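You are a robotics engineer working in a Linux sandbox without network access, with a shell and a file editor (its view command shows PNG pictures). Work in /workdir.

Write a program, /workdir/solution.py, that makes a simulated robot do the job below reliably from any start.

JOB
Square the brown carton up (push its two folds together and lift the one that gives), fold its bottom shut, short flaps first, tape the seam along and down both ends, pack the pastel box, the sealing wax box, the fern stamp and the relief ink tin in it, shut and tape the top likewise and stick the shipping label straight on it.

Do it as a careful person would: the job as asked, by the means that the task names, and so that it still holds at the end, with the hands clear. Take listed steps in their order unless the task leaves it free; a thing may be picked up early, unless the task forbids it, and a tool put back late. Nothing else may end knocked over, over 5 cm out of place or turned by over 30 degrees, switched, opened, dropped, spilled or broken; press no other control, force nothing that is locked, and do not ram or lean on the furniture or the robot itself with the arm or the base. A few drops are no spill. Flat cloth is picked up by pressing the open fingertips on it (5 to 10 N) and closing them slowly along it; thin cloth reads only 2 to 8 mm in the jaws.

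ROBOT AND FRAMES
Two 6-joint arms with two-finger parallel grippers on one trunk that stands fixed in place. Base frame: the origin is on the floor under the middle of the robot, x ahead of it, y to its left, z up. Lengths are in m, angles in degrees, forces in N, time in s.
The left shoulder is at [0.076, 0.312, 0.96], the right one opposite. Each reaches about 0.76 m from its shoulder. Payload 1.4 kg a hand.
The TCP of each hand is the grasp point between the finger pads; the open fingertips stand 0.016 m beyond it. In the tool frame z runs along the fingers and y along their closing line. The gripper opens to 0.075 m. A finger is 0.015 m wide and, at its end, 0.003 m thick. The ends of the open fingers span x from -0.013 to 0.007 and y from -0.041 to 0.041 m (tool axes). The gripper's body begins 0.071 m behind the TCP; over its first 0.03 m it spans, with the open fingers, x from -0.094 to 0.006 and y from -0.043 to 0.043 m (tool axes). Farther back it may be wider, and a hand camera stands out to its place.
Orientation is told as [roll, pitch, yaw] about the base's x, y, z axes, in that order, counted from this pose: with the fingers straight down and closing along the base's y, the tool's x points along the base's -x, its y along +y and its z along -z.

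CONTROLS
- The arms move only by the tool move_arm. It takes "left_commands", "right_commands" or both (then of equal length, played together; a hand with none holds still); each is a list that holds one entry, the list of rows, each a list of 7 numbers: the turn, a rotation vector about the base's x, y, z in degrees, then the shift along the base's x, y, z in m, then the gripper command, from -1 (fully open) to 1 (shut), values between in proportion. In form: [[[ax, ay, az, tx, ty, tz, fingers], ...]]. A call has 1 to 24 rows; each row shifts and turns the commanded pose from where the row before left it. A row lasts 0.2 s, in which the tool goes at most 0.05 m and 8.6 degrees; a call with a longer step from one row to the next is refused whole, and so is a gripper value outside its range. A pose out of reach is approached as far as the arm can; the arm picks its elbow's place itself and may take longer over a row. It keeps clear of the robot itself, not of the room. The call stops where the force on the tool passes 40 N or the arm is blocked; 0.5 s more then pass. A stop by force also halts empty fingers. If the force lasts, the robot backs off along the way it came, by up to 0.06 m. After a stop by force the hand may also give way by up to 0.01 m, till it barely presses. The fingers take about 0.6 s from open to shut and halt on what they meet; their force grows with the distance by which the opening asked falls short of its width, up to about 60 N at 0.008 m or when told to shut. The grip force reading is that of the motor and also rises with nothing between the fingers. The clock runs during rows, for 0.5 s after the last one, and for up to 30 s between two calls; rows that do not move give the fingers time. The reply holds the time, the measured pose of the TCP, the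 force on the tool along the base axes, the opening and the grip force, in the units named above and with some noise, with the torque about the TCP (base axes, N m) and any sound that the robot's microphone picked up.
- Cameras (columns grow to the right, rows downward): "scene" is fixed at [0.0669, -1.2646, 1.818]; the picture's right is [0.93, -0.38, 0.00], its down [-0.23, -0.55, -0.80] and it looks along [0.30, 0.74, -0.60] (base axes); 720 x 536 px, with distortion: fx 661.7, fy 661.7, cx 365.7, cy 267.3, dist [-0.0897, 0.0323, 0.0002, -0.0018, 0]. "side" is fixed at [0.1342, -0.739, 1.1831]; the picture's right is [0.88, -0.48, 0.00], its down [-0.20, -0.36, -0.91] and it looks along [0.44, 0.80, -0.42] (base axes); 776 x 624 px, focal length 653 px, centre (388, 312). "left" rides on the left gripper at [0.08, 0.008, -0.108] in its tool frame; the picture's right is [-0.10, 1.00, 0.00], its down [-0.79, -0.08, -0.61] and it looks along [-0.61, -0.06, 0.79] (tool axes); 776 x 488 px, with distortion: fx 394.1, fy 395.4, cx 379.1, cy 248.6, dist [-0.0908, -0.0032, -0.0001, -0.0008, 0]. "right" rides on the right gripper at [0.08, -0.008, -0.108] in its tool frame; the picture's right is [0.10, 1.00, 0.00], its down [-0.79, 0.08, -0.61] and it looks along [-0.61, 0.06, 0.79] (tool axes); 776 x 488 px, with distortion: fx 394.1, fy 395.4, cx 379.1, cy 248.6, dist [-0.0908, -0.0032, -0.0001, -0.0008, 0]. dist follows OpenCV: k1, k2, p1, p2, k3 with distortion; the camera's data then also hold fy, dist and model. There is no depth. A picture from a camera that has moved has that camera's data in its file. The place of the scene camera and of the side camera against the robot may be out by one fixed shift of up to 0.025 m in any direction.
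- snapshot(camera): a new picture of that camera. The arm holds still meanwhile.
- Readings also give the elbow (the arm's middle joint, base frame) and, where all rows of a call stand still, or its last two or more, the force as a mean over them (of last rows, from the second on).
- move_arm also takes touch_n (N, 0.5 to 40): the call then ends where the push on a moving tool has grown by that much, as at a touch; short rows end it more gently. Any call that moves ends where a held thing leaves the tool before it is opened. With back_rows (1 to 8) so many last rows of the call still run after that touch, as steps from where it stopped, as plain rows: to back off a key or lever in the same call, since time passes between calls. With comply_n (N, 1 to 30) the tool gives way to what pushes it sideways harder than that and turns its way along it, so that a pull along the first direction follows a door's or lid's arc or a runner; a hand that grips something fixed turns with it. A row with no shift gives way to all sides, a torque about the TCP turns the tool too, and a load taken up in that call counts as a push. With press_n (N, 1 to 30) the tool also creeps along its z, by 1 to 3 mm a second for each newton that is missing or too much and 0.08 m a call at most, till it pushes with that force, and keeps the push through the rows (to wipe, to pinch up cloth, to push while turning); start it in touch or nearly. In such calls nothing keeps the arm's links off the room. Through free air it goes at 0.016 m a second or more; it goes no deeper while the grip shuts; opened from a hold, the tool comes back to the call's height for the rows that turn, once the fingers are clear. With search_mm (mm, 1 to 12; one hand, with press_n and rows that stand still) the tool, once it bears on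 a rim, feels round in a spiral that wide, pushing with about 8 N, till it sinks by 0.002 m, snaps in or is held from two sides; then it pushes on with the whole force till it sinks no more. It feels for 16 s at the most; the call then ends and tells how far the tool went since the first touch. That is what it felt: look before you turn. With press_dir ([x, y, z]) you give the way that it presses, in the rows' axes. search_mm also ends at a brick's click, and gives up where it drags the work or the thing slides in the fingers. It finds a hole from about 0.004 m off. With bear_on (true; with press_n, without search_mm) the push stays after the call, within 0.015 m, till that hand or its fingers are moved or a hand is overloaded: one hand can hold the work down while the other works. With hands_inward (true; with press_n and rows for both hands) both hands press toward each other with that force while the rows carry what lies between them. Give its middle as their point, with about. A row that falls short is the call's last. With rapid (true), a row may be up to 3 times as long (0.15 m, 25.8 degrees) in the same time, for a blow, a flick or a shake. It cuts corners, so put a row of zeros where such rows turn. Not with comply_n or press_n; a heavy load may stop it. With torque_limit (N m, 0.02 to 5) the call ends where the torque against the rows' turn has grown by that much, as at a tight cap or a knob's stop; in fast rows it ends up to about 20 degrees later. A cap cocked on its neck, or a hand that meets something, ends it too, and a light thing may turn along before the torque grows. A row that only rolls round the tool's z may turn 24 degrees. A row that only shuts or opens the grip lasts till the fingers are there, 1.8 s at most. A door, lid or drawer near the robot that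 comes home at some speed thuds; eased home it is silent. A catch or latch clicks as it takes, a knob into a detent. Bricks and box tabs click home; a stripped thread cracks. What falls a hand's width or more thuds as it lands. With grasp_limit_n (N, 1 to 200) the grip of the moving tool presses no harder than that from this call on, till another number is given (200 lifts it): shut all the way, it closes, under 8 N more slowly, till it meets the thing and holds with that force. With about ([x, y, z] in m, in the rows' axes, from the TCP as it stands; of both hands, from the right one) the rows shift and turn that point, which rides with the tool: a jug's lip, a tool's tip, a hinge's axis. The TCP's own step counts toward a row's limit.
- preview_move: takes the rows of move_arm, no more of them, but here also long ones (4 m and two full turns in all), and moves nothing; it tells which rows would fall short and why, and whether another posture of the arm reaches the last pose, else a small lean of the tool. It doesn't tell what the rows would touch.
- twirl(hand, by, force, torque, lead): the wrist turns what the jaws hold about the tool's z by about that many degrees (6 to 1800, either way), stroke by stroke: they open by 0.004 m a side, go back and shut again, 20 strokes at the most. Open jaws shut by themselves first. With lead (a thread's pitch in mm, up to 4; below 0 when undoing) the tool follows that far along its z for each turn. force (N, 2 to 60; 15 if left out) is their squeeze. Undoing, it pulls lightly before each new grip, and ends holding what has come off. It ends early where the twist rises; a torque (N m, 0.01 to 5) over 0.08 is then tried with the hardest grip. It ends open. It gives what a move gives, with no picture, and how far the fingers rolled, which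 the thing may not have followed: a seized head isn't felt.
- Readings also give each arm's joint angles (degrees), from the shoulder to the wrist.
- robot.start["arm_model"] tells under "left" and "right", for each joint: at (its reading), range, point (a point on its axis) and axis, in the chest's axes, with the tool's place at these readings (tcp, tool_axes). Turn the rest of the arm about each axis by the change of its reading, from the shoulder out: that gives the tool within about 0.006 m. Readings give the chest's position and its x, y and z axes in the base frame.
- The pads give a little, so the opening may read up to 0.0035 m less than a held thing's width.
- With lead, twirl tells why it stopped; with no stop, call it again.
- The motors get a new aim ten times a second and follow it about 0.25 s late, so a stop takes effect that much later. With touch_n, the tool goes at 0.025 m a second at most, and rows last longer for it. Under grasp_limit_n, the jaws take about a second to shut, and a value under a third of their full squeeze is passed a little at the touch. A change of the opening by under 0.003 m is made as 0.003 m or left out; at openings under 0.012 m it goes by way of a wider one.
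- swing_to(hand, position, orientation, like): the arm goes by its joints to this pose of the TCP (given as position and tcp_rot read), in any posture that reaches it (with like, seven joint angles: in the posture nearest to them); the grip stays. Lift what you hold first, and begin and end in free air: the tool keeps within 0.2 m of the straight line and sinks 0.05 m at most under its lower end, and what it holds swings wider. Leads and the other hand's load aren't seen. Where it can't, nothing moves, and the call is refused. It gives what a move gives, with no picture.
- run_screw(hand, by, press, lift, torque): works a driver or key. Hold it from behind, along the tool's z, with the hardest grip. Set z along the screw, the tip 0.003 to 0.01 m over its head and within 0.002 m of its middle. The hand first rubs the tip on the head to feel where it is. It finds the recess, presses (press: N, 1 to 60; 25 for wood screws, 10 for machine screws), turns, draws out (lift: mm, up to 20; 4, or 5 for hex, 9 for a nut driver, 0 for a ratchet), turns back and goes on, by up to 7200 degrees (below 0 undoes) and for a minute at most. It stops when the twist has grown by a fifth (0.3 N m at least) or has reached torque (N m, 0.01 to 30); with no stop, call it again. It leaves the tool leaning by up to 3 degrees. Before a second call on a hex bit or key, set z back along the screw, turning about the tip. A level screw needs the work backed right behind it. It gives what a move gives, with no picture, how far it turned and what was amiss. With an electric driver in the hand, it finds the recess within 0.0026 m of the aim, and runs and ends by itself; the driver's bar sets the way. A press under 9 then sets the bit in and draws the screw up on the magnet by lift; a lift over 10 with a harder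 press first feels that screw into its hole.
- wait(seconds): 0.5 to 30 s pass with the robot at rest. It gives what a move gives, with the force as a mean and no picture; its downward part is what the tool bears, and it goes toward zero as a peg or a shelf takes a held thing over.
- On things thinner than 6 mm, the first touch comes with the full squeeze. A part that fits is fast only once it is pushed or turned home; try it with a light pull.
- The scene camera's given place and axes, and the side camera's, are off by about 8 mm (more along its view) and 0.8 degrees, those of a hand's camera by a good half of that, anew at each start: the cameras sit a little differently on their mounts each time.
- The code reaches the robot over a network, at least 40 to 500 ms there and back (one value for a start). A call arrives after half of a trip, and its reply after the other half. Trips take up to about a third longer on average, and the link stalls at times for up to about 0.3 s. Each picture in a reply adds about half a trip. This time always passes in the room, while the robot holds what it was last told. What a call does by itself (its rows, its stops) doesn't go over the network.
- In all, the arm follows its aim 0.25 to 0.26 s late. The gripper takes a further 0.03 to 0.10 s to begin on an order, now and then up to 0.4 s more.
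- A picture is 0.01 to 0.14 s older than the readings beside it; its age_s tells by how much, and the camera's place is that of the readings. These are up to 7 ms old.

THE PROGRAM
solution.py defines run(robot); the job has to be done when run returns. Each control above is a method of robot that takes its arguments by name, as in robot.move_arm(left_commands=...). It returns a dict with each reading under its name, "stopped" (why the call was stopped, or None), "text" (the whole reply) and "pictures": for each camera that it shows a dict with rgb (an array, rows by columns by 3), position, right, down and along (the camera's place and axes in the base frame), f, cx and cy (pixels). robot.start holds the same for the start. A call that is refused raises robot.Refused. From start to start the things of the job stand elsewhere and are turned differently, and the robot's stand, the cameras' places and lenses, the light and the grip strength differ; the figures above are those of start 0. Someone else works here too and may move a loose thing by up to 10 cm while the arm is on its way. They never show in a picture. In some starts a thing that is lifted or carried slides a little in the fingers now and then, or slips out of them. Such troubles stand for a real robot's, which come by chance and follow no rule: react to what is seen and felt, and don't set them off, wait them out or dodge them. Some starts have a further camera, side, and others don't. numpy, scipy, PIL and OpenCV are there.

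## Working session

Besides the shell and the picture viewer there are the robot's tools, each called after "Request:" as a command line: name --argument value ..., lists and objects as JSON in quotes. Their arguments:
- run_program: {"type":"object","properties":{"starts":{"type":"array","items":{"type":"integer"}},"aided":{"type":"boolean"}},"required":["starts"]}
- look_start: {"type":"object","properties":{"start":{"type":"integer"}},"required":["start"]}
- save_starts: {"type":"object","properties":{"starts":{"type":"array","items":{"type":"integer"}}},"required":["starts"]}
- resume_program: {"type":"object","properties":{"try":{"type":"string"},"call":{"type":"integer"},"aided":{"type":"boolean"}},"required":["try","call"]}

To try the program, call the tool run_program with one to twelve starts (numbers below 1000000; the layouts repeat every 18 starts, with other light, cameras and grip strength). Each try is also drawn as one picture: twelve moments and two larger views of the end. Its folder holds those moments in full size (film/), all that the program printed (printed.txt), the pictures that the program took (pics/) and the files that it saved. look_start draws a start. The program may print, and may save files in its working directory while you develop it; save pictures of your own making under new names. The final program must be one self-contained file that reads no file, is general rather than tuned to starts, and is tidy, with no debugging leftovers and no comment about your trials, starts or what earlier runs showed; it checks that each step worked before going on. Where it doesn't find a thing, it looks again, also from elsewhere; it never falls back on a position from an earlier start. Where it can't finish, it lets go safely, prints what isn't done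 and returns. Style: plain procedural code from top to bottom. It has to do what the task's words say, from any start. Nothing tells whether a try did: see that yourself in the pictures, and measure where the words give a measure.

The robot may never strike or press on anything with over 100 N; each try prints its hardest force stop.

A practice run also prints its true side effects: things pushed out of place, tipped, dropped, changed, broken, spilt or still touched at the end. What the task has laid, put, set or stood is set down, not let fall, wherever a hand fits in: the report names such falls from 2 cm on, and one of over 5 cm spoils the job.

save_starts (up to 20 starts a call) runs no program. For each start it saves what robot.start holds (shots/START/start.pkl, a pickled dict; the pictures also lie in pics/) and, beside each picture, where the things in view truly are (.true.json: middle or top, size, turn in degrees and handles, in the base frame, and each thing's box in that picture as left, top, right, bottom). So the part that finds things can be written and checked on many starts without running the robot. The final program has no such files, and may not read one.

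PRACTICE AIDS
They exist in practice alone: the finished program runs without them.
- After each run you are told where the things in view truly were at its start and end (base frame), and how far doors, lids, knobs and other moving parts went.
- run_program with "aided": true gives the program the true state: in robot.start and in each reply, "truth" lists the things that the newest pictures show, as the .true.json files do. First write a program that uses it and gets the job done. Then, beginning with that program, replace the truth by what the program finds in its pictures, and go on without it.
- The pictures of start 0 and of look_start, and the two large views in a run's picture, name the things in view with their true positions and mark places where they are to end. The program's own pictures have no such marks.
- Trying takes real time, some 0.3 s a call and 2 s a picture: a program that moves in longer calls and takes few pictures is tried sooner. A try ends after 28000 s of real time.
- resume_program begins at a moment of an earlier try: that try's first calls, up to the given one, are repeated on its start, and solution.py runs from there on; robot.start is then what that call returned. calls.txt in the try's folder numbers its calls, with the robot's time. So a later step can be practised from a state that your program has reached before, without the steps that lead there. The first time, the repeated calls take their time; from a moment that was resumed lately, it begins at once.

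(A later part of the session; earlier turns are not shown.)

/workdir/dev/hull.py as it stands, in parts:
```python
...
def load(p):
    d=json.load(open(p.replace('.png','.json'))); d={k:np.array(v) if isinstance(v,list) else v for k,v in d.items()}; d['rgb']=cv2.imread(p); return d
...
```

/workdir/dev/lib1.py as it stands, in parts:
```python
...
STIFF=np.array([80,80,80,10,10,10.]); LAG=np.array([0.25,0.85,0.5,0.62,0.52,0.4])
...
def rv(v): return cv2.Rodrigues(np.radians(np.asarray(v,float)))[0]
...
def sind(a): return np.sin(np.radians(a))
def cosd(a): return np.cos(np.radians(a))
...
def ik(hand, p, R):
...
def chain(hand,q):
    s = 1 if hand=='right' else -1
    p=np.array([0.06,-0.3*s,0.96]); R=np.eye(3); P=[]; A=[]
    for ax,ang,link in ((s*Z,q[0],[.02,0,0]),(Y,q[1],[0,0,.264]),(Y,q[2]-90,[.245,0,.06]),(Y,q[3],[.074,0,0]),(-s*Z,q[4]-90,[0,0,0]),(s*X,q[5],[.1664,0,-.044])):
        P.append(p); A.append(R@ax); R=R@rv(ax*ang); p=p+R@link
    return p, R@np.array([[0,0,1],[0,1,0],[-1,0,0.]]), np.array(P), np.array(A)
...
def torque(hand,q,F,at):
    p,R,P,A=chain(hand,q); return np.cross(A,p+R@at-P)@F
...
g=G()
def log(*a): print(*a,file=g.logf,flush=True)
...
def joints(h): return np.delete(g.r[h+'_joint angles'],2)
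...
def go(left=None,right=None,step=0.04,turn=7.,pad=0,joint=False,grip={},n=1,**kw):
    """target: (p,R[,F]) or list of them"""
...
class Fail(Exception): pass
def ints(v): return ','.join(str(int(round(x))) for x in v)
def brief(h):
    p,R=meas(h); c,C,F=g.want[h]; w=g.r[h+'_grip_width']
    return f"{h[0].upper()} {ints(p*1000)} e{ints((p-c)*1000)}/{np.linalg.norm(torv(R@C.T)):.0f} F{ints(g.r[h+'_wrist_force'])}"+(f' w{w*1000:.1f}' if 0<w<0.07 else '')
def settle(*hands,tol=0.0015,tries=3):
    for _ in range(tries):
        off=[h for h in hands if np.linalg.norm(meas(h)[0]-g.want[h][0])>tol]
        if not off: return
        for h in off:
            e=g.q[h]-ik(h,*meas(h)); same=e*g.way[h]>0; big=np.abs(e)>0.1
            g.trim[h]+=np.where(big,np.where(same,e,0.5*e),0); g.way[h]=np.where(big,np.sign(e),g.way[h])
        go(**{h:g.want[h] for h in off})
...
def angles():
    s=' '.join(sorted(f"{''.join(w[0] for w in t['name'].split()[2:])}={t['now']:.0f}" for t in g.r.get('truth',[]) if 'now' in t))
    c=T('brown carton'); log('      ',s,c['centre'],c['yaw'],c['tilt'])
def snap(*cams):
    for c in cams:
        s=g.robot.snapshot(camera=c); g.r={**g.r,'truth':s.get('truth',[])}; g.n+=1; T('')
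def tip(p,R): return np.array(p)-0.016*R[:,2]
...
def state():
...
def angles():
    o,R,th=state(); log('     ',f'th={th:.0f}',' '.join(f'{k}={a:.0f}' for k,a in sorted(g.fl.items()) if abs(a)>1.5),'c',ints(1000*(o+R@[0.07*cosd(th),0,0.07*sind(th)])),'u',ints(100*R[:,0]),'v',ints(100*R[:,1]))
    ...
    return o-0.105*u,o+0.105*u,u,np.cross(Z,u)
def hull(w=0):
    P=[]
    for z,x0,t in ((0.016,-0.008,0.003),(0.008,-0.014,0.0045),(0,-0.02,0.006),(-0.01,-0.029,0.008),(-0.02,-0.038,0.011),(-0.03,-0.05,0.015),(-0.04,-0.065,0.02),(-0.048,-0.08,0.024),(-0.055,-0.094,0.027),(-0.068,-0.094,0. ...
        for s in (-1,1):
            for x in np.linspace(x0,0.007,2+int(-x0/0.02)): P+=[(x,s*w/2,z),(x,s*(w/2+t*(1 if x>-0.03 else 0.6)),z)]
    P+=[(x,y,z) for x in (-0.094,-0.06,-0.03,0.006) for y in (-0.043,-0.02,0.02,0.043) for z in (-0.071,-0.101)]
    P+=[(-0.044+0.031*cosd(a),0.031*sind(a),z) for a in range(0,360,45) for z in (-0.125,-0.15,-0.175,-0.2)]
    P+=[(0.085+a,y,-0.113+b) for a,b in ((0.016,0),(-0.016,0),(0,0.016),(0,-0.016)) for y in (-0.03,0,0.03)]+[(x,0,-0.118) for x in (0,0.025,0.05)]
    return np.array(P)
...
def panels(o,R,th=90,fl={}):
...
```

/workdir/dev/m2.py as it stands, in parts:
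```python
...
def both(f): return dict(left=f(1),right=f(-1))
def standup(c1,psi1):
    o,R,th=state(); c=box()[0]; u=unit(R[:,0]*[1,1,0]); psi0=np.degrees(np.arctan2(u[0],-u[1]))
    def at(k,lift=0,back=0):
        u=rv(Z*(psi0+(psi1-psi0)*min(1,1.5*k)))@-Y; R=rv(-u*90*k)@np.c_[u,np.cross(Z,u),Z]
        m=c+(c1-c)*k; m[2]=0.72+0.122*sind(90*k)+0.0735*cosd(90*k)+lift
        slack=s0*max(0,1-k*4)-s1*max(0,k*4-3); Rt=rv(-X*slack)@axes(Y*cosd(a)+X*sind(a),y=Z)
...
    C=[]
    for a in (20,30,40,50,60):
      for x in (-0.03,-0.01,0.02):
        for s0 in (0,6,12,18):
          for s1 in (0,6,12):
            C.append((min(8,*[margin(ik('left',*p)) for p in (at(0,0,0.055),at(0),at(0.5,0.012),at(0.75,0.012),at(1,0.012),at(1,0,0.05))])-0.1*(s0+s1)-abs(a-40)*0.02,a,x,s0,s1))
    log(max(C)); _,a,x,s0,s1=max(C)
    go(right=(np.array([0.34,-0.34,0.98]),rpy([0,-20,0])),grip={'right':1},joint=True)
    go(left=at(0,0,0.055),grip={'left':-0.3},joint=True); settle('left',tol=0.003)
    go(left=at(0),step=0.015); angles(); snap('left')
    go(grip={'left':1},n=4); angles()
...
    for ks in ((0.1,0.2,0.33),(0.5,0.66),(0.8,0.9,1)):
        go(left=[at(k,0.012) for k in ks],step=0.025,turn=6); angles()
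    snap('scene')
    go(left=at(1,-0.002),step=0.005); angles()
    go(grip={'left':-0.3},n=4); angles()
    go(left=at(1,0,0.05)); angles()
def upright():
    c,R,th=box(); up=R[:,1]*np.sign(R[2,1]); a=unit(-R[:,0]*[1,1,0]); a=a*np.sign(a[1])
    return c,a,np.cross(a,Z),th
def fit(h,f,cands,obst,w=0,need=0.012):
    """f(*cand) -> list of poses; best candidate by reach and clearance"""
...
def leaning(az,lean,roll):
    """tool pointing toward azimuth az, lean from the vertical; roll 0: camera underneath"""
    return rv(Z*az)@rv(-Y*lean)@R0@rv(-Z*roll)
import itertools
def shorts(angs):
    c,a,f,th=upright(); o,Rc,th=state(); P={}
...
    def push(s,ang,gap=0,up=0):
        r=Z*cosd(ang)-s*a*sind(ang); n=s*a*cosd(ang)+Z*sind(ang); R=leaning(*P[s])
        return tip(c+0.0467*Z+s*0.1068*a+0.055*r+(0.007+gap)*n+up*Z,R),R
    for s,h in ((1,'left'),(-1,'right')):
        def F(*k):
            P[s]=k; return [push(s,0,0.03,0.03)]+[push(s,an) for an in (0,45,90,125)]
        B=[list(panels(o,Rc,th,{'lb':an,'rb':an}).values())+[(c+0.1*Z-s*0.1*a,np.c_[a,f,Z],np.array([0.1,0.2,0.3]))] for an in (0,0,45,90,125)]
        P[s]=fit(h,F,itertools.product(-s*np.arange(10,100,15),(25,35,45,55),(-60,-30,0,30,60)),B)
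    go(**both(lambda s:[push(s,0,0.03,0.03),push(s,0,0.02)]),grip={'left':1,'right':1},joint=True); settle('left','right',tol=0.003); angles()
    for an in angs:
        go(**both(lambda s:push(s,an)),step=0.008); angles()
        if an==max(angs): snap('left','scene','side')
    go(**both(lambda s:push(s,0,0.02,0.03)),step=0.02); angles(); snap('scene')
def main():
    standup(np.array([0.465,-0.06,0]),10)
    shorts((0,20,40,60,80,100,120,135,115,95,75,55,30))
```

```bash
cd /workdir; r=$(ls -d runs/* | tail -1); echo $r; cat $r/log.txt; dev/pics $r 0.62 3
```

```text
runs/019_start0
resumed /workdir/runs/017_start0/hist.pkl 55.4 55.4
(6.3999999999999995, 60, -0.01, 12, 0)
t58.5 R 342,-342,983 e2,-2,3/1 F2,1,1
t61.8 L 442,13,864 e-1,2,-6/1 F-1,0,4 w48.4
t63.0 L 442,11,872 e-1,-1,2/0 F1,0,-4 w48.4
t64.6 L 447,-33,861 e-2,0,-4/1 F-2,1,-2 w48.4
      th=82 bb=-2 c 569,-90,798 u -37,-93,0 v 93,-37,-5
t67.5 L 447,-34,862 e-1,-1,-4/1 F-1,1,0
      th=82  c 570,-91,793 u -37,-93,0 v 93,-37,0
t69.8 L 462,-62,971 e-1,0,0/0 F0,1,-2
      th=81  c 567,-93,793 u -35,-94,0 v 94,-35,0
t72.0 L 499,-60,1000 e-1,2,-2/0 F-3,3,0
      th=81  c 567,-93,793 u -35,-94,0 v 94,-35,0
t74.6 L 533,-46,959 e-2,0,-1/0 F-9,4,-1
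      th=81  c 567,-93,793 u -35,-94,0 v 94,-35,0
t77.0 L 534,-47,946 e-1,0,0/0 F0,0,2
      th=81  c 567,-93,793 u -35,-94,0 v 94,-35,0
t79.2 L 534,-46,944 e-1,0,-2/0 F1,-1,0 w48.6
      th=81  c 567,-93,793 u -35,-94,0 v 94,-35,0
t80.6 L 527,-3,967 e-1,1,-6/1 F2,-2,0 w48.6
      th=81  c 567,-93,793 u -35,-94,0 v 94,-35,0
  fit left 10 1 (np.int64(-25), 45, 0)
  fit right 26 1 (np.int64(70), 45, 0)
t85.8 L 604,37,907 e0,0,2/0 F4,-1,1 R 517,-230,904 e1,-1,-2/0 F3,-1,2
      th=81  c 567,-93,793 u -35,-94,0 v 94,-35,0
t87.4 L 594,19,905 e-3,1,-1/0 F-3,2,-1 R 521,-209,904 e-1,1,-2/1 F-7,0,-1
      th=81  c 567,-93,793 u -35,-94,0 v 94,-35,0
t88.8 L 590,6,905 e-2,1,-1/0 F-8,5,-1 R 527,-196,904 e-1,0,-1/1 F-3,0,0
      th=81  c 567,-93,793 u -35,-94,0 v 94,-35,0
t90.2 L 587,-8,905 e0,0,3/1 F-1,1,0 R 534,-183,901 e1,1,-1/0 F0,-2,0
      th=81  c 567,-93,793 u -35,-94,0 v 94,-35,0
t91.6 L 583,-22,898 e0,-1,4/1 F-1,0,0 R 537,-172,894 e-1,0,-1/0 F-1,-1,1
      th=81  c 567,-93,793 u -35,-94,0 v 94,-35,0
t93.0 L 579,-32,890 e0,-2,6/1 F0,0,2 R 540,-162,883 e-1,0,-1/0 F-2,-1,0
      th=78  c 566,-97,792 u -36,-93,0 v 93,-36,0
t94.6 L 578,-43,887 e2,-6,16/2 F0,0,2 R 544,-157,874 e0,-2,2/0 F-1,-1,3
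      th=73  c 567,-101,790 u -37,-93,0 v 93,-37,0
t96.0 L 580,-48,874 e5,-9,16/3 F-2,1,2 R 547,-152,861 e2,0,3/1 F2,-2,3
      th=60  c 570,-100,784 u -39,-92,0 v 92,-39,0
t97.5 L 579,-48,858 e4,-8,14/2 F1,-1,3 R 545,-152,844 e0,0,1/0 F2,-1,2
      th=48  c 573,-91,775 u -39,-92,0 v 92,-39,0
t98.9 L 578,-47,844 e2,-11,14/3 F0,-1,2 R 544,-157,830 e1,-2,1/0 F1,-1,1
      th=40  c 574,-87,769 u -38,-93,0 v 93,-38,0
t100.3 L 582,-40,829 e3,-11,13/3 F0,-1,3 R 542,-163,817 e1,-1,0/0 F1,0,2
      th=33  c 580,-79,762 u -34,-94,0 v 94,-34,0
t104.1 L 576,-38,830 e0,-2,1/1 F0,0,-2 R 541,-157,823 e-2,-2,-6/1 F-1,-1,-3
      th=32  c 578,-76,761 u -31,-95,0 v 95,-31,0
t105.5 L 574,-37,839 e-1,3,-4/0 F0,1,-2 R 544,-152,841 e-1,1,-2/0 F-1,0,-2
      th=36  c 579,-73,766 u -31,-95,0 v 95,-31,0
t107.1 L 574,-38,853 e-2,2,-5/1 F-4,3,-1 R 543,-152,854 e-2,0,-3/0 F-3,0,-2
      th=44  c 581,-67,772 u -31,-95,0 v 95,-31,0
t108.6 L 574,-36,866 e-2,1,-5/1 F-2,0,-2 R 543,-155,868 e-1,0,-4/0 F-2,0,-1
      th=50  c 582,-62,778 u -31,-95,0 v 95,-31,0
t110.0 L 577,-29,878 e-2,1,-7/1 F0,0,-2 R 539,-163,881 e-2,-1,-3/0 F0,0,-1
      th=51  c 583,-61,778 u -31,-95,0 v 95,-31,0
t111.4 L 582,-19,889 e-1,1,-5/0 F-1,0,-2 R 537,-172,892 e-1,0,-2/0 F0,0,-2
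      th=51  c 583,-61,778 u -31,-95,0 v 95,-31,0
t112.8 L 585,-8,897 e-2,0,-5/0 F9,-6,0 R 533,-184,900 e0,-1,-2/0 F5,1,0
      th=51  c 583,-61,778 u -31,-95,0 v 95,-31,0
t114.6 L 597,19,901 e0,0,-5/0 F1,-1,-1 R 523,-211,904 e0,-1,-2/0 F5,1,0
      th=51  c 583,-61,778 u -31,-95,0 v 95,-31,0
t116.0 L 602,38,931 e-2,1,-4/0 F-1,-1,-3 R 516,-230,934 e0,-1,-1/0 F-2,0,-2
      th=51  c 583,-61,778 u -31,-95,0 v 95,-31,0
```

View /workdir/view/b.jpg

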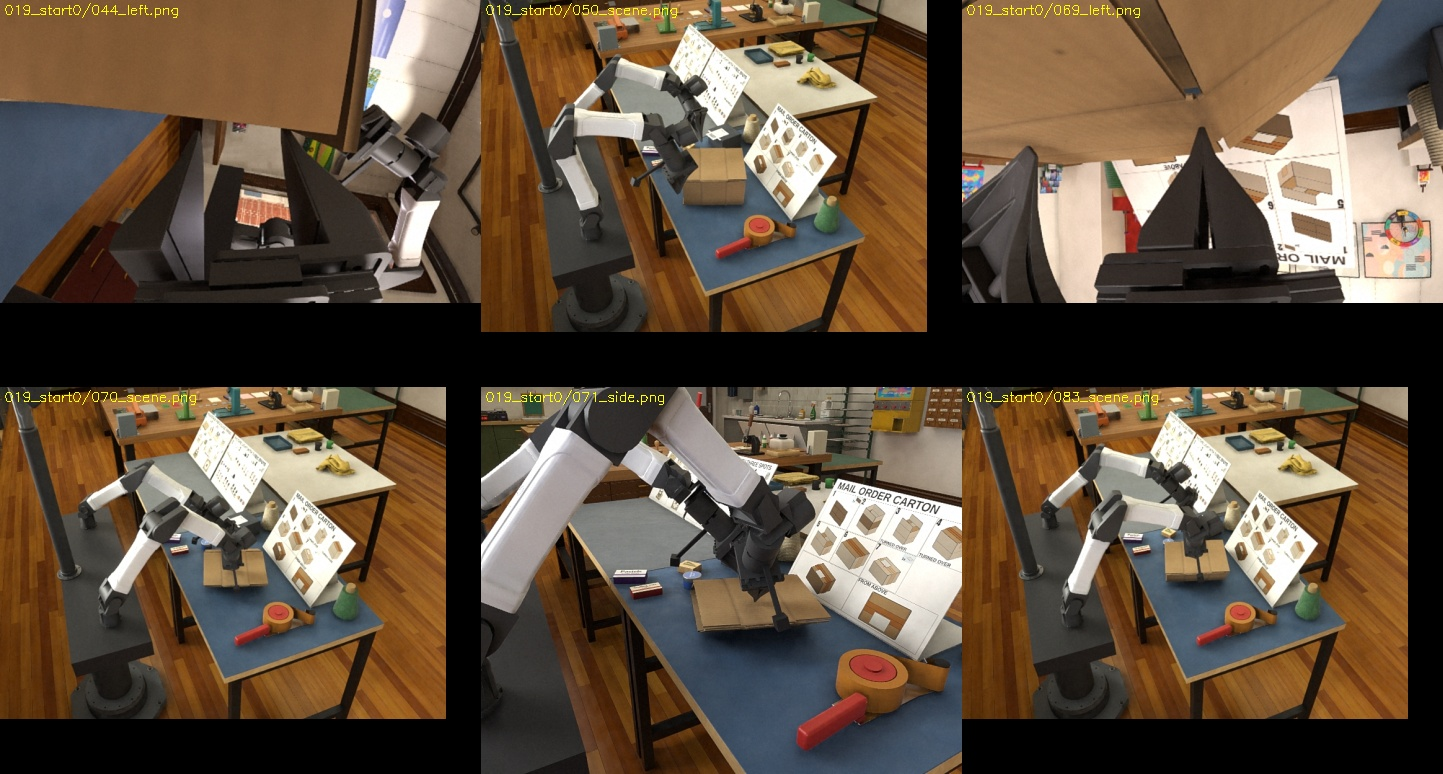

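```bash
cd /workdir; python3 - <<'E'
s=open('dev/m2.py').read()
s=s.replace("return m+R@(np.array([0.07*cosd(th)+x,-0.122+0.016,0.0718])-back*Rt[:,2]),R@Rt","return m+R@(np.array([0.07*cosd(th)+x,-0.122+0.016,0.0718])-back*(Y+0.7*X)),R@Rt")
s=s.replace("at(0,0,0.045),at(0),at(0.5","at(0,0,0.055),at(0),at(0.5").replace("go(left=at(0,0,0.045),grip","go(left=at(0,0,0.055),grip")
s=s.replace("go(grip={'left':1},n=4); angles()\n","go(grip={'left':1},n=4); angles()\n    if g.r['left_grip_width']<0.0003: log('empty?')\n")
s=s.replace("    c,a,f,th=upright(); o,Rc,th=state(); P={}\n","    c,a,f,th=upright(); o,Rc,th=state(); P={}\n    if abs(Rc[2,1])<0.95: raise Fail('not standing')\n")
s=s.replace("(0,15,30,45,60,75,90,105,120,135,120,105,90,75,60,45,30,0)","(0,20,40,60,80,100,120,135,115,95,75,55,30)")
open('dev/m2.py','w').write(s)
E
cat dev/lib1.py dev/m2.py > solution.py
```

```text
(no output)
```

Request:
resume_program --try "017_start0" --call 27 --aided true

```text
start 0: the program ran to its end; ended at 112 s after 31 calls; force stops 0; side effects: none; picture: runs/020_start0/film.png
truly, at the start (base frame, m): brown carton middle [0.54, -0.063, 0.722], turned -111.0 degrees; pastel box middle [0.405, 0.252, 0.731], turned -26.0 degrees; brown carton inside top [0.498, -0.047, 0.793], turned -111.0 degrees; sealing wax box middle [0.414, 0.148, 0.73], turned -4.0 degrees; fern stamp middle [0.572, 0.229, 0.732], turned -149.0 degrees; relief ink tin middle [0.535, 0.124, 0.737], turned 62.0 degrees; shipping label middle [0.703, 0.185, 0.795], turned -78.0 degrees; brown carton back bottom flap middle [0.409, -0.163, 0.731], turned to 0.0 degrees (shut 90.0, open 0.0); brown carton front bottom flap middle [0.459, -0.032, 0.722], turned to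 0.0 degrees (shut 90.0, open 0.0); brown carton right bottom flap middle [0.4, -0.197, 0.724], turned to -0.0 degrees (shut 90.0, open 0.0); brown carton left bottom flap middle [0.476, -0.001, 0.728], turned to 0.0 degrees (shut 90.0, open 0.0); brown carton back wall middle [0.489, -0.194, 0.731], turned to 178.0 degrees (shut 90.0, open 0.0); brown carton right wall middle [0.477, -0.227, 0.724], turned to 2.0 degrees (shut 90.0, open 0.0); brown carton left wall middle [0.553, -0.031, 0.728], turned to 2.0 degrees (shut 90.0, open 0.0); brown carton back top flap middle [0.57, -0.225, 0.731], turned to 0.0 degrees (shut 90.0, open 0.0); brown carton right top flap middle [0.554, -0.256, 0.724], turned to -0.0 degrees (shut 90.0, open 0.0)
truly, at the end (base frame, m): brown carton middle [0.408, -0.114, 0.841], turned -79.0 degrees; pastel box middle [0.405, 0.252, 0.731], turned -26.0 degrees; brown carton inside top [0.478, -0.1, 0.886], turned -79.0 degrees; sealing wax box middle [0.414, 0.148, 0.73], turned -4.0 degrees; fern stamp middle [0.572, 0.229, 0.732], turned -149.0 degrees; relief ink tin middle [0.535, 0.124, 0.737], turned 62.0 degrees; shipping label middle [0.703, 0.185, 0.795], turned -78.0 degrees; brown carton right bottom flap middle [0.496, -0.18, 0.908], turned to 56.0 degrees (shut 90.0, open 0.0); brown carton left bottom flap middle [0.459, -0.005, 0.924], turned to 8.1 degrees (shut 90.0, open 0.0); brown carton front bottom flap middle [0.407, -0.114, 0.928], turned to -1.5 degrees (shut 90.0, open 0.0); brown carton back bottom flap middle [0.551, -0.095, 0.928], turned to -1.4 degrees (shut 90.0, open 0.0); brown carton right wall middle [0.5, -0.209, 0.841], turned to 85.8 degrees (shut 90.0, open 0.0); brown carton left wall middle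 [0.458, 0.0, 0.841], turned to 85.8 degrees (shut 90.0, open 0.0); brown carton back wall middle [0.55, -0.095, 0.841], turned to 94.2 degrees (shut 90.0, open 0.0); brown carton right top flap middle [0.5, -0.209, 0.759], turned to -0.0 degrees (shut 90.0, open 0.0); brown carton left top flap middle [0.458, 0.0, 0.759], turned to 0.0 degrees (shut 90.0, open 0.0)
truly, parts that move: brown carton back bottom flap turns from 90 (shut) to 0 (open) degrees: 0 at the start, -7 to 0 on the way, -1.4 at the end; brown carton front bottom flap turns from 90 (shut) to 0 (open) degrees: 0 at the start, -1.5 to 0.7 on the way, -1.5 at the end; brown carton right bottom flap turns from 90 (shut) to 0 (open) degrees: -0 at the start, -0 to 101 on the way, 56 at the end; brown carton left bottom flap turns from 90 (shut) to 0 (open) degrees: 0 at the start, -0.3 to 21.3 on the way, 8.1 at the end; brown carton back wall turns from 90 (shut) to 0 (open) degrees: 178 at the start, 89.5 to 178 on the way, 94.2 at the end; brown carton right wall turns from 90 (shut) to 0 (open) degrees: 2 at the start, 2 to 90.5 on the way, 85.8 at the end; brown carton left wall turns from 90 (shut) to 0 (open) degrees: 2 at the start, 2 to 90.5 on the way, 85.8 at the end; brown carton back top flap turns from 90 (shut) to 0 (open) degrees: 0 at the start, 0 to 0 on the way, 0 at the end
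```

```bash
cd /workdir; r=$(ls -d runs/* | tail -1); echo $r; cat $r/log.txt; dev/pics $r 0.62 3
```

```text
runs/020_start0
resumed /workdir/runs/017_start0/hist.pkl 55.4 55.4
(np.float64(6.1893765305617245), 60, -0.03, 12, 0)
t58.5 R 342,-342,983 e2,-2,3/1 F1,1,1
t61.5 L 418,43,863 e-1,0,-2/0 F1,-1,3 w48.4
t63.6 L 455,-14,865 e-2,0,0/0 F-2,2,2 w48.4
      th=83  c 546,-74,793 u -38,-93,0 v 93,-38,0
t66.7 L 460,-19,885 e4,-4,20/5 F0,1,2 w2.6
      th=81 bb=-6 ft=2 c 547,-76,795 u -39,-92,-1 v 92,-39,-3
t69.0 L 465,-41,969 e-1,1,-2/0 F-1,0,-4 w2.6
      th=81 bb=-3 c 521,-64,841 u -11,-99,-3 v 88,-8,-47
t71.2 L 497,-42,1002 e0,0,0/0 F-4,2,-1 w2.6
      th=81 bb=-3 c 495,-59,863 u 16,-99,-4 v 53,12,-84
t73.6 L 532,-24,958 e0,3,-2/0 F-2,0,0 w2.6
      th=81 bb=-2 c 464,-52,846 u 16,-99,-4 v 0,4,-100
t75.9 L 535,-27,954 e3,-1,8/2 F2,0,3 w2.6
      th=79  c 468,-55,843 u 15,-99,-1 v 0,1,-100
t78.2 L 532,-26,948 e0,0,2/1 F-3,1,1 w48.4
      th=79  c 468,-54,841 u 15,-99,0 v 0,0,-100
t79.8 L 526,9,996 e0,1,-2/0 F-1,0,-2 w48.4
      th=79  c 468,-54,841 u 15,-99,0 v 0,0,-100
  fit left 20 10 (np.int64(-10), 25, 30)
  fit right 31 11 (np.int64(40), 35, -60)
t86.1 L 441,80,958 e0,0,0/1 F1,0,2 R 482,-192,955 e1,0,-1/0 F2,-1,3
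      th=79  c 468,-53,841 u 16,-99,0 v 0,0,-100
t87.8 L 443,60,956 e-1,1,-2/0 F-4,2,-1 R 477,-172,956 e-2,1,0/0 F3,0,1
      th=79  c 468,-53,841 u 16,-99,0 v 0,0,-100
t89.4 L 444,49,954 e-3,9,-2/2 F-3,4,-1 R 478,-162,956 e2,-8,0/2 F5,-2,2
      th=78 lb=6 rb=6 c 469,-52,841 u 16,-99,0 v 0,0,-100
t91.0 L 447,43,951 e-3,20,2/4 F-4,7,0 R 480,-151,951 e7,-15,3/3 F1,-4,4
      th=78 lb=12 rb=16 c 472,-51,841 u 17,-99,0 v 0,0,-100
t92.7 L 452,41,941 e1,32,5/6 F-3,8,2 R 483,-140,943 e13,-18,8/4 F0,-6,5
      th=79 bb=-4 lb=16 rb=30 c 474,-50,841 u 18,-98,0 v 0,0,-100
t94.3 L 456,41,931 e3,40,12/7 F-1,7,7 R 490,-139,932 e21,-26,14/7 F0,-7,7
      th=79 bb=-6 lb=20 rb=37 c 475,-50,841 u 18,-98,0 v 0,0,-100
t95.9 L 464,40,920 e11,42,20/8 F-1,8,9 R 495,-134,922 e26,-23,24/8 F-2,-8,9
      th=82 bb=-7 lb=21 rb=54 c 481,-54,841 u 18,-98,0 v 0,0,-100
t97.5 L 470,38,908 e17,36,27/8 F-1,7,15 R 500,-132,902 e31,-17,22/8 F2,-4,5
      th=87 lb=19 rb=86 c 489,-60,841 u 20,-98,0 v -1,0,-100
t99.1 L 473,17,910 e22,7,41/6 F3,2,12 R 483,-122,878 e12,1,11/3 F0,0,4
      th=90 lb=10 rb=101 c 490,-86,841 u 16,-99,0 v 0,0,-100
t103.0 L 471,2,910 e18,1,24/5 F-4,7,5 R 471,-112,886 e1,1,2/1 F3,1,-1
      th=90 lb=11 rb=70 c 486,-101,841 u 14,-99,0 v 0,0,-100
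t104.6 L 456,1,917 e2,3,12/2 F-4,4,-1 R 467,-111,901 e-2,0,-2/0 F-2,0,-1
      th=86 lb=8 rb=56 c 479,-105,841 u 20,-98,0 v 0,0,-100
t106.2 L 452,4,925 e0,2,1/0 F-2,2,-2 R 467,-115,921 e-2,0,-1/0 F-3,0,-2
      th=86 lb=8 rb=56 c 479,-105,841 u 20,-98,0 v 0,0,-100
t107.8 L 450,12,937 e-1,0,-3/1 F0,0,-3 R 469,-126,936 e-2,-1,-2/0 F-1,1,-2
      th=86 lb=8 rb=56 c 479,-105,841 u 20,-98,0 v 0,0,-100
t109.7 L 446,32,952 e-2,1,-2/0 F4,-4,2 R 472,-145,950 e-2,-1,-2/0 F0,1,-2
      th=86 lb=8 rb=56 c 479,-104,841 u 20,-98,0 v 0,0,-100
t111.4 L 439,79,986 e-2,0,-2/0 F2,-2,1 R 481,-194,983 e-1,-1,-3/0 F-6,1,-3
      th=86 lb=8 rb=56 c 479,-104,841 u 20,-98,0 v 0,0,-100
```

View /workdir/view/b.jpg

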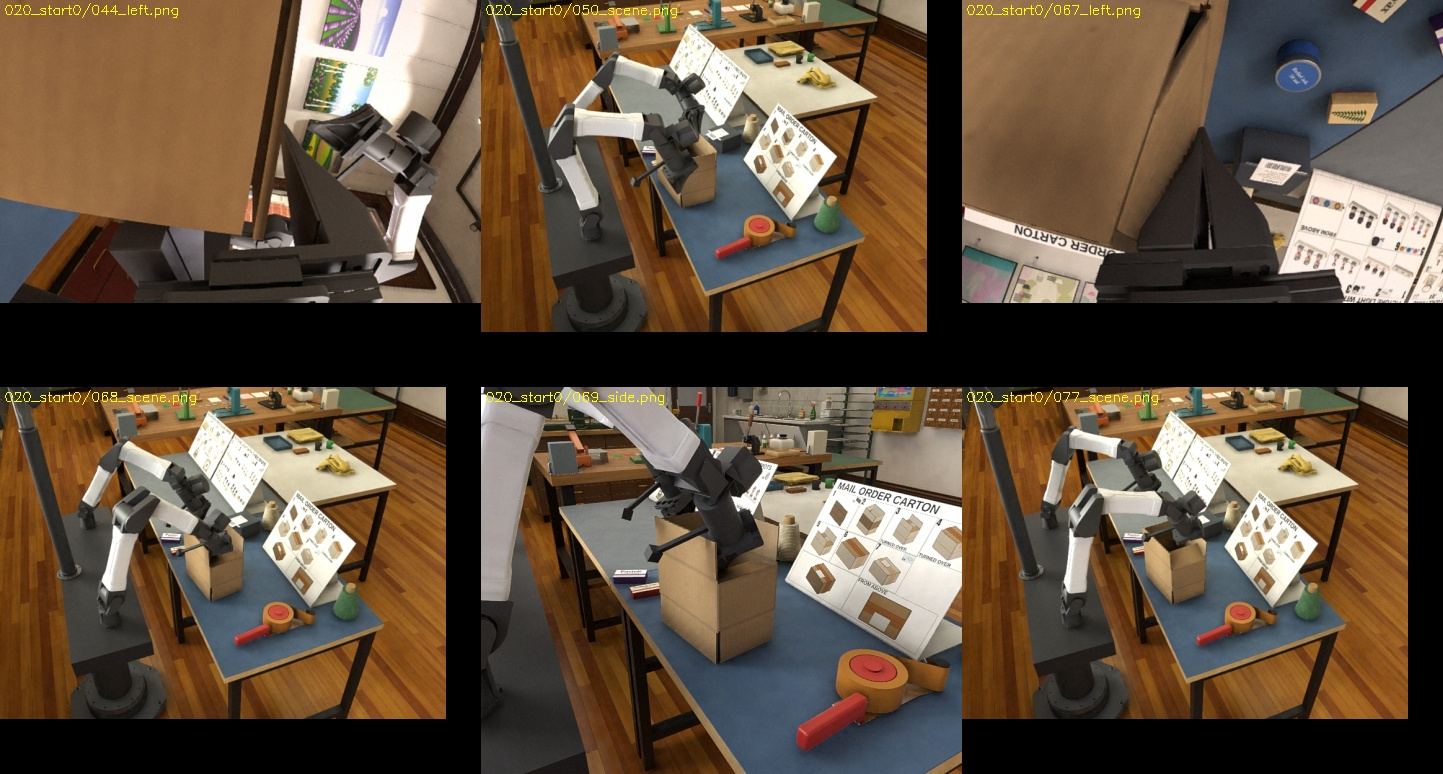

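```bash
cd /workdir
grep -n "" runs/020_start0/calls.txt | sed -n 36,42p
python3 - <<'E'
s=open('dev/lib1.py').read()
a=s.index('def hull'); b=s.index('def sdf')
s=s[:a]+'''def hull(w=0,dense=False):
    P=[]; zs=(-0.068,-0.055,-0.04,-0.02,0.016)
    for z in (np.arange(0.016,-0.06,-0.003) if dense else (0.016,0.008,0,-0.01,-0.02,-0.03,-0.04,-0.048,-0.055,-0.068)):
        x0=np.interp(z,zs,(-0.094,-0.094,-0.065,-0.038,-0.008)); t=np.interp(z,zs,(0.027,0.027,0.02,0.011,0.003))
        for s in (-1,1):
            for x in np.linspace(x0,0.007,2+int(-x0/0.02)): P+=[(x,s*w/2,z),(x,s*(w/2+t*(1 if x>-0.03 else 0.6)),z)]
    if dense: return np.array(P)
    P+=[(x,y,z) for x in (-0.094,-0.06,-0.03,0.006) for y in (-0.043,-0.02,0.02,0.043) for z in (-0.071,-0.101)]
    P+=[(-0.044+0.031*cosd(a),0.031*sind(a),z) for a in range(0,360,45) for z in (-0.125,-0.15,-0.175,-0.2)]
    P+=[(0.085+a,y,-0.113+b) for a,b in ((0.016,0),(-0.016,0),(0,0.016),(0,-0.016)) for y in (-0.03,0,0.03)]+[(x,0,-0.118) for x in (0,0.025,0.05)]
    return np.array(P)
def force(h):
    """force that the hand exerts at its working point, from the joints' give"""
    q=joints(h); w,com,at=g.load[h]; p,R,P,A=chain(h,q); J=np.cross(A,p+R@at-P)
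    tau=np.radians(ik(h,*g.cmd[h])-q-LAG*g.way[h]*0.7)*STIFF-torque(h,q,w*Z,com); W=1/(np.radians(LAG)*STIFF)
    return np.linalg.lstsq(J*W[:,None],tau*W,rcond=None)[0]
'''+s[b:]
s=s.replace("F{ints(g.r[h+'_wrist_force'])}","F{ints(force(h))}")
open('dev/lib1.py','w').write(s)
s=open('dev/m2.py').read()
a=s.index('def shorts')
s=s[:a]+'''DENSE=hull(0,True)-[0,0,0.016]
def fold(kind,angs,M,end='b',shorts=80,far='right'):
    c,a,f,th=upright(); o,Rc,th=state(); P={}
    if abs(Rc[2,1])<0.95: raise Fail('not standing')
    out={1:a,-1:-a} if kind=='short' else {1:-f,-1:f} if far=='right' else {1:f,-1:-f}
    half,hc=(0.1068,0.0467) if kind=='short' else (0.0718,0.0507); rad=0.055
    def push(s,ang,gap=0,up=0,F=0):
        r=Z*cosd(ang)-out[s]*sind(ang); n=out[s]*cosd(ang)+Z*sind(ang); az,l0,l1,roll=P[s]; R=leaning(az,np.interp(ang,(45,140),(l0,l1)),roll)
        d=DENSE@R.T; off=0.00175-(d[(d@r<0.0712-rad)&(d@r>-rad)]@n).min()
        return tip(c+hc*Z+half*out[s]+rad*r+(off+gap)*n+up*Z,R),R,-F*n
    top=max(angs); probe=(0,45,90,top)
    for s,h in ((1,'left'),(-1,'right')):
        def F(*k):
            P[s]=k; return [push(s,0,0.02,0.03)]+[push(s,an) for an in probe]
        def B(an):
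            fl=dict(l=an,r=an) if kind=='short' else dict(l=shorts,r=shorts,f=an,b=an)
            return list(panels(o,Rc,90,{k+end:v for k,v in fl.items()}).values())+[(c+0.1*Z-s*0.11*a,np.c_[a,f,Z],np.array([0.1,0.2,0.3]))]*(kind=='short' or an>60)
        P[s]=fit(h,F,[(az,l,l-d,r) for az in range(-s*10,-s*121,-s*15) for l in (25,35,45,55) for d in (0,15) for r in range(-90,91,30)],[B(an) for an in (0,)+probe])
    go(**both(lambda s:[push(s,0,0.02,0.05),push(s,0,0.012)]),grip={'left':1,'right':1},joint=True); settle('left','right',tol=0.003); angles()
    last=0
    for an,m in zip(angs,M):
        k=max(1,int(abs(an-last)/10))
        go(**both(lambda s:[push(s,x,F=m*min(1,x/20)/rad) for x in np.linspace(last,an,k+1)[1:]]),step=0.008,n=2); angles(); last=an
        if an==top: snap('scene','side')
    go(**both(lambda s:push(s,last,0.01,0.03)),step=0.02); angles()
    go(**both(lambda s:push(s,45,0.02,0.06)),step=0.02)
def main():
    fold('short',(10,20,40,60,80,100,120,140,115,90,70),(.4,.45,.45,.45,.45,.45,.45,.45,.25,.1,0))
    fold('long',(10,20,40,60,80,90,100,80,60,45),(.4,.45,.5,.5,.5,.5,.5,.25,.1,0))
    snap('scene')
'''
open('dev/m2.py','w').write(s)
E
cat dev/lib1.py dev/m2.py > solution.py
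```

```text
36:36 74.1 s snapshot
37:37 75.9 s move_arm
38:38 78.2 s move_arm
39:39 79.8 s move_arm
40:40 86.1 s move_arm
41:41 87.8 s move_arm
42:42 89.4 s move_arm
```

Request:
resume_program --try "020_start0" --call 39 --aided true

```text
start 0: the program ran to its end; ended at 120 s after 18 calls; force stops 0; side effects: none; picture: runs/021_start0/film.png
truly, at the start (base frame, m): brown carton middle [0.54, -0.063, 0.722], turned -111.0 degrees; pastel box middle [0.405, 0.252, 0.731], turned -26.0 degrees; brown carton inside top [0.498, -0.047, 0.793], turned -111.0 degrees; sealing wax box middle [0.414, 0.148, 0.73], turned -4.0 degrees; fern stamp middle [0.572, 0.229, 0.732], turned -149.0 degrees; relief ink tin middle [0.535, 0.124, 0.737], turned 62.0 degrees; shipping label middle [0.703, 0.185, 0.795], turned -78.0 degrees; brown carton back bottom flap middle [0.409, -0.163, 0.731], turned to 0.0 degrees (shut 90.0, open 0.0); brown carton front bottom flap middle [0.459, -0.032, 0.722], turned to 0.0 degrees (shut 90.0, open 0.0); brown carton right bottom flap middle [0.4, -0.197, 0.724], turned to -0.0 degrees (shut 90.0, open 0.0); brown carton left bottom flap middle [0.476, -0.001, 0.728], turned to 0.0 degrees (shut 90.0, open 0.0); brown carton back wall middle [0.489, -0.194, 0.731], turned to 178.0 degrees (shut 90.0, open 0.0); brown carton right wall middle [0.477, -0.227, 0.724], turned to 2.0 degrees (shut 90.0, open 0.0); brown carton left wall middle [0.553, -0.031, 0.728], turned to 2.0 degrees (shut 90.0, open 0.0); brown carton back top flap middle [0.57, -0.225, 0.731], turned to 0.0 degrees (shut 90.0, open 0.0); brown carton right top flap middle [0.554, -0.256, 0.724], turned to -0.0 degrees (shut 90.0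, open 0.0)
truly, at the end (base frame, m): brown carton middle [0.45, -0.128, 0.841], turned -8.0 degrees; pastel box middle [0.405, 0.252, 0.731], turned -26.0 degrees; brown carton inside top [0.46, -0.057, 0.886], turned -8.0 degrees; sealing wax box middle [0.414, 0.148, 0.73], turned -4.0 degrees; shipping label middle [0.703, 0.185, 0.795], turned -78.0 degrees; brown carton left bottom flap middle [0.401, -0.067, 0.924], turned to 0.8 degrees (shut 90.0, open 0.0); brown carton front bottom flap middle [0.451, -0.127, 0.928], turned to 1.3 degrees (shut 90.0, open 0.0); brown carton back bottom flap middle [0.561, -0.037, 0.928], turned to 0.6 degrees (shut 90.0, open 0.0); brown carton right bottom flap middle [0.61, -0.097, 0.924], turned to 0.9 degrees (shut 90.0, open 0.0); brown carton left wall middle [0.4, -0.067, 0.841], turned to 46.0 degrees (shut 90.0, open 0.0); brown carton back wall middle [0.561, -0.037, 0.841], turned to 134.0 degrees (shut 90.0, open 0.0); brown carton right wall middle [0.611, -0.098, 0.841], turned to 46.0 degrees (shut 90.0, open 0.0); brown carton left top flap middle [0.4, -0.067, 0.759], turned to 0.0 degrees (shut 90.0, open 0.0); brown carton front top flap middle [0.45, -0.128, 0.755], turned to -0.4 degrees (shut 90.0, open 0.0); brown carton back top flap middle [0.561, -0.037, 0.755], turned to 0.4 degrees (shut 90.0, open 0.0); brown carton right top flap middle [0.611, -0.098, 0.759], turned to -1.0 degrees (shut 90.0, open 0.0)
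truly, parts that move: brown carton back bottom flap turns from 90 (shut) to 0 (open) degrees: 0 at the start, -6.5 to 0.6 on the way, 0.6 at the end; brown carton front bottom flap turns from 90 (shut) to 0 (open) degrees: 0 at the start, -1.7 to 1.3 on the way, 1.3 at the end; brown carton right bottom flap turns from 90 (shut) to 0 (open) degrees: -0 at the start, -0 to 8.3 on the way, 0.9 at the end; brown carton left bottom flap turns from 90 (shut) to 0 (open) degrees: 0 at the start, 0 to 6.7 on the way, 0.8 at the end; brown carton back wall turns from 90 (shut) to 0 (open) degrees: 178 at the start, 97.1 to 178 on the way, 134 at the end; brown carton right wall turns from 90 (shut) to 0 (open) degrees: 2 at the start, 2 to 82.9 on the way, 46 at the end; brown carton left wall turns from 90 (shut) to 0 (open) degrees: 2 at the start, 2 to 82.9 on the way, 46 at the end; brown carton back top flap turns from 90 (shut) to 0 (open) degrees: 0 at the start, -0.2 to 2 on the way, 0.4 at the end
```

```bash
cd /workdir; r=$(ls -d runs/* | tail -1); echo $r; cat $r/log.txt | sed -E 's/ u [-0-9,]+ v [-0-9,]+//'; dev/pics $r 0.62 3
```

```text
runs/021_start0
resumed /workdir/runs/020_start0/hist.pkl 79.8 79.8
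  fit left 28 15 (-70, 45, 30, 0)
  fit right 22 5 (10, 25, 25, 0)
t88.4 L 445,80,955 e0,-2,0/0 F0,1,1 R 481,-182,960 e0,0,3/0 F0,0,-1
      th=79  c 468,-54,841
t90.2 L 450,52,957 e2,-7,2/2 F0,-2,-1 R 474,-148,956 e-4,9,-1/2 F-1,2,0
      th=68 lb=7 rb=8 c 440,-52,841
t91.8 L 448,34,955 e-2,-15,2/3 F1,-4,-2 R 470,-127,952 e-6,21,-4/4 F-1,4,-1
      th=38 bb=-4 lb=2 rb=8 c 437,-35,841
t93.5 L 447,22,942 e-6,-7,-1/2 F2,-5,-5 R 469,-115,942 e-5,15,-6/3 F-1,3,-3
      th=24 bb=-5 fb=-2 lb=3 rb=7 c 446,-32,841
t95.4 L 442,14,908 e-13,-3,-22/4 F0,-1,-2 R 454,-107,914 e-17,9,-21/5 F0,1,-2
      th=16 bb=-2 fb=-2 lb=3 rb=3 c 454,-39,841
t97.3 L 440,20,895 e-17,12,-21/6 F1,-2,-6 R 453,-111,896 e-17,-3,-21/5 F0,1,-4
      th=13 bb=-2 lb=2 rb=2 c 459,-39,841
t99.1 L 441,23,879 e-16,18,-19/6 F1,-1,-8 R 457,-123,880 e-12,-16,-18/5 F0,0,-3
      th=8 bb=-2 lb=2 rb=2 c 471,-48,841
t100.9 L 442,29,880 e-14,21,-2/5 F2,0,-12 R 459,-135,866 e-11,-24,-14/6 F1,-1,-5
      th=10 bb=-2 rb=3 c 471,-47,841
t102.8 L 448,38,880 e-7,21,14/3 F3,0,-16 R 470,-138,862 e-2,-17,-2/4 F2,-3,-8
      th=12 bb=-2 rb=2 c 473,-48,842
t106.1 L 448,23,881 e-9,16,-4/4 F1,-2,-7 R 456,-133,871 e-14,-24,-14/6 F0,1,1
      th=11 bb=-2 rb=2 c 475,-52,841
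t107.9 L 452,13,897 e-4,7,-10/3 F0,-1,-1 R 465,-114,898 e-4,-7,-9/2 F-1,1,2
      th=25  c 492,-54,843
t109.9 L 455,12,920 e0,0,-3/0 F0,0,1 R 469,-114,924 e-1,-2,-3/1 F-1,0,2
      th=36  c 501,-58,845
t111.3 L 454,15,960 e-1,0,-3/0 F0,1,2 R 470,-116,963 e-1,-1,-3/1 F-1,0,2
      th=44  c 506,-67,846
t112.9 L 450,40,1016 e-1,1,2/0 F0,0,1 R 475,-141,1017 e0,-1,-2/0 F-1,0,2
  fit left 11 5 (-25, 55, 40, 90)
  fit right 5 -32 (85, 55, 55, 0)
   WARN ('right', array([ 26.,  48.,  43.,  52.,  45., -44.]))
   TEXT ['stopped in row 11 (left hand): the arm was blocked (arm near the other arm); the commanded pose is now the measured one']
t118.9 L 459,-59,988 e-17,148,32/69 F0,0,-1 R 526,-85,1001 e6,-108,45/48 F0,0,0
FAIL stopped in row 11 (left hand): the arm was blocked (arm near the other arm); the commanded pose is now the measured one
```

View /workdir/view/b.jpg

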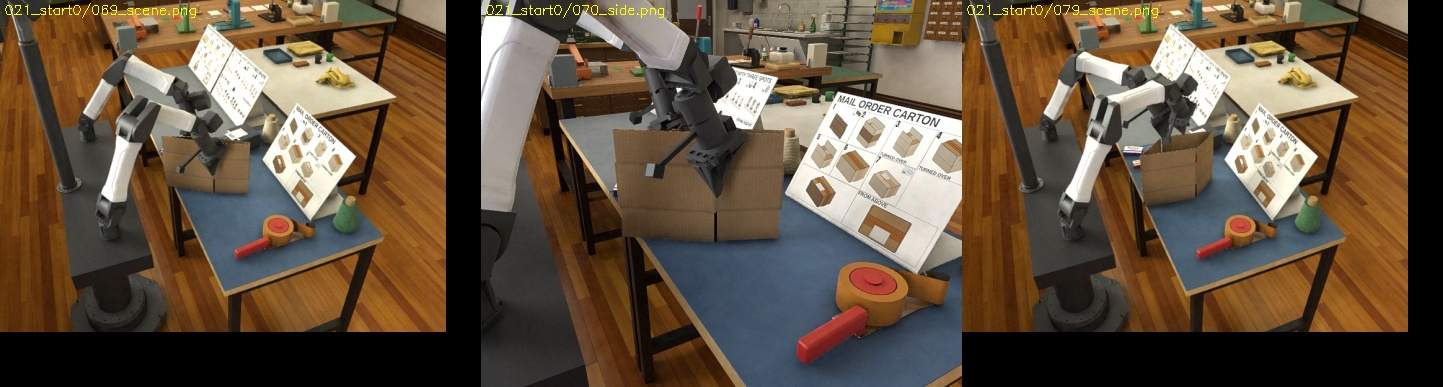

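```bash
cd /workdir; python3 - <<'E'
s=open('dev/m2.py').read()
a=s.index('DENSE=')
s=s[:a]+'''from scipy.spatial import cKDTree
def fold(kind,angs,M,end='b',shorts=80,far='right',dry=None):
    c,a,f,th=upright() if dry is None else dry; Rc=np.c_[-a,-Z if end=='b' else Z,f if end=='b' else -f]; o=c-0.07*Rc[:,2]; P={}
    w=0.045 if kind=='short' else 0; DENSE=hull(w,True)-[0,0,0.016]; psi=np.degrees(np.arctan2(f[1],f[0]))
    out={1:a,-1:-a} if kind=='short' else {1:-f,-1:f} if far=='right' else {1:f,-1:-f}
    half,hc=(0.1068,0.0467) if kind=='short' else (0.0718,0.0507); rad=0.053
    def push(s,ang,gap=0,up=0,F=0):
        r=Z*cosd(ang)-out[s]*sind(ang); n=out[s]*cosd(ang)+Z*sind(ang); az,l0,l1,roll=P[s]; R=leaning(az+psi,np.interp(ang,(45,140),(l0,l1)),roll)
        d=DENSE@R.T; off=0.00175-(d[(d@r<0.0712-rad)&(d@r>-rad)]@n).min()
        return tip(c+hc*Z+half*out[s]+rad*r+(off+gap)*n+up*Z,R),R,-F*n
    top=max(angs); probe=(0,45,90,top)
    for s,h in ((1,'left'),(-1,'right')):
        def F(*k):
            P[s]=k; return [push(s,0,0.02,0.02)]+[push(s,an) for an in probe]
        def B(an):
            fl=dict(l=an,r=an) if kind=='short' else dict(l=shorts,r=shorts,f=an,b=an)
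            return [b for k,b in panels(o,Rc,90,{k+end:v for k,v in fl.items()}).items() if k[0] not in 'lr' or len(k)>2 or kind=='long']+[(c+0.1*Z-s*0.11*a,np.c_[a,f,Z],np.array([0.1,0.2,0.3]))]
        if kind=='short': C=[(-s*90,l,m,0) for l in (35,45,55) for m in (25,30,35,40)]
        else: C=[(-s*az,l,l,r) for az in ((50,60,70) if out[s]@f<0 else (80,90,100)) for l in (40,50,60) for r in range(-90,91,30)]
        P[s]=fit(h,F,C,[B(an) for an in (0,)+probe],w)
    if dry: return
    go(**both(lambda s:[push(s,0,0.02,0.03),push(s,0,0.012)]),grip={'left':1-w/0.0375,'right':1-w/0.0375},joint=True); settle('left','right',tol=0.003); angles()
    last=0
    for an,m in zip(angs,M):
        k=max(1,int(abs(an-last)/10))
        go(**both(lambda s:[push(s,x,F=m*min(1,x/20)/rad) for x in np.linspace(last,an,k+1)[1:]]),step=0.008,n=2); angles(); last=an
        if abs(g.th-90)>25: raise Fail('sheared')
        if an==top: snap('scene','side')
    go(**both(lambda s:push(s,last,0.01,0.03)),step=0.02); angles()
    go(**both(lambda s:push(s,45,0.02,0.05)),step=0.02)
def main():
    fold('short',(10,20,40,60,80,100,120,140,115,90,70),(.4,.45,.45,.45,.45,.45,.45,.45,.25,.1,0))
    fold('long',(10,20,40,60,80,90,100,80,60,45),(.4,.45,.5,.5,.5,.5,.5,.25,.1,0))
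    snap('scene')
'''
open('dev/m2.py','w').write(s)
E
cat dev/lib1.py dev/m2.py > solution.py; python3 - <<'E'
import sys; sys.path.insert(0,'/workdir')
from solution import *
g.logf=sys.stdout
for c in ((0.468,-0.054),(0.46,-0.1),(0.38,-0.1)):
  for psi in (-10,9,25):
    a=rv(Z*psi)@Y; d=(np.array([*c,0.842]),a,np.cross(a,Z),90); print(c,psi)
    fold('short',(140,),0,dry=d); fold('long',(95,),0,dry=d)
E
```

```text
(0.468, -0.054) -10
  fit left 5 13 (-90, 55, 25, 0)
  fit right 32 13 (90, 55, 25, 0)
  fit left 31 16 (-50, 40, 40, 60)
  fit right 15 5 (80, 50, 50, 60)
(0.468, -0.054) 9
  fit left 20 13 (-90, 55, 25, 0)
  fit right -4 0 (90, 35, 40, 0)
  fit left 35 16 (-50, 40, 40, 60)
  fit right -4 0 (80, 60, 60, 60)
(0.468, -0.054) 25
  fit left 27 13 (-90, 55, 25, 0)
  fit right -27 0 (90, 35, 40, 0)
  fit left 34 16 (-50, 40, 40, 60)
  fit right -21 0 (100, 40, 40, -30)
(0.46, -0.1) -10
  fit left 7 7 (-90, 55, 35, 0)
  fit right 21 13 (90, 55, 25, 0)
  fit left 26 16 (-50, 40, 40, 60)
  fit right 9 5 (80, 50, 50, 60)
(0.46, -0.1) 9
  fit left 15 13 (-90, 55, 25, 0)
  fit right -6 0 (90, 35, 40, 0)
  fit left 30 16 (-50, 40, 40, 60)
  fit right -4 0 (80, 60, 60, 30)
(0.46, -0.1) 25
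  fit left 21 13 (-90, 55, 25, 0)
  fit right -31 0 (90, 35, 40, 0)
  fit left 26 16 (-50, 40, 40, 60)
  fit right -21 0 (90, 50, 50, -60)
(0.38, -0.1) -10
  fit left 23 13 (-90, 55, 25, 0)
  fit right 22 13 (90, 45, 25, 0)
  fit left 40 16 (-50, 40, 40, 60)
  fit right 12 7 (100, 50, 50, 30)
(0.38, -0.1) 9
  fit left 32 13 (-90, 55, 25, 0)
  fit right 5 13 (90, 35, 25, 0)
  fit left 41 16 (-50, 40, 40, 60)
  fit right 11 5 (80, 50, 50, -30)
(0.38, -0.1) 25
  fit left 36 13 (-90, 55, 25, 0)
  fit right -12 0 (90, 35, 40, 0)
  fit left 36 12 (-70, 40, 40, 60)
  fit right 3 -18 (80, 40, 40, 30)
```

```bash
cd /workdir; sed -i 's/^def main():/def main():\n    standup(np.array([0.458,-0.06,0]),-5)/' dev/m2.py; cat dev/lib1.py dev/m2.py > solution.py
```

```text
(no output)
```

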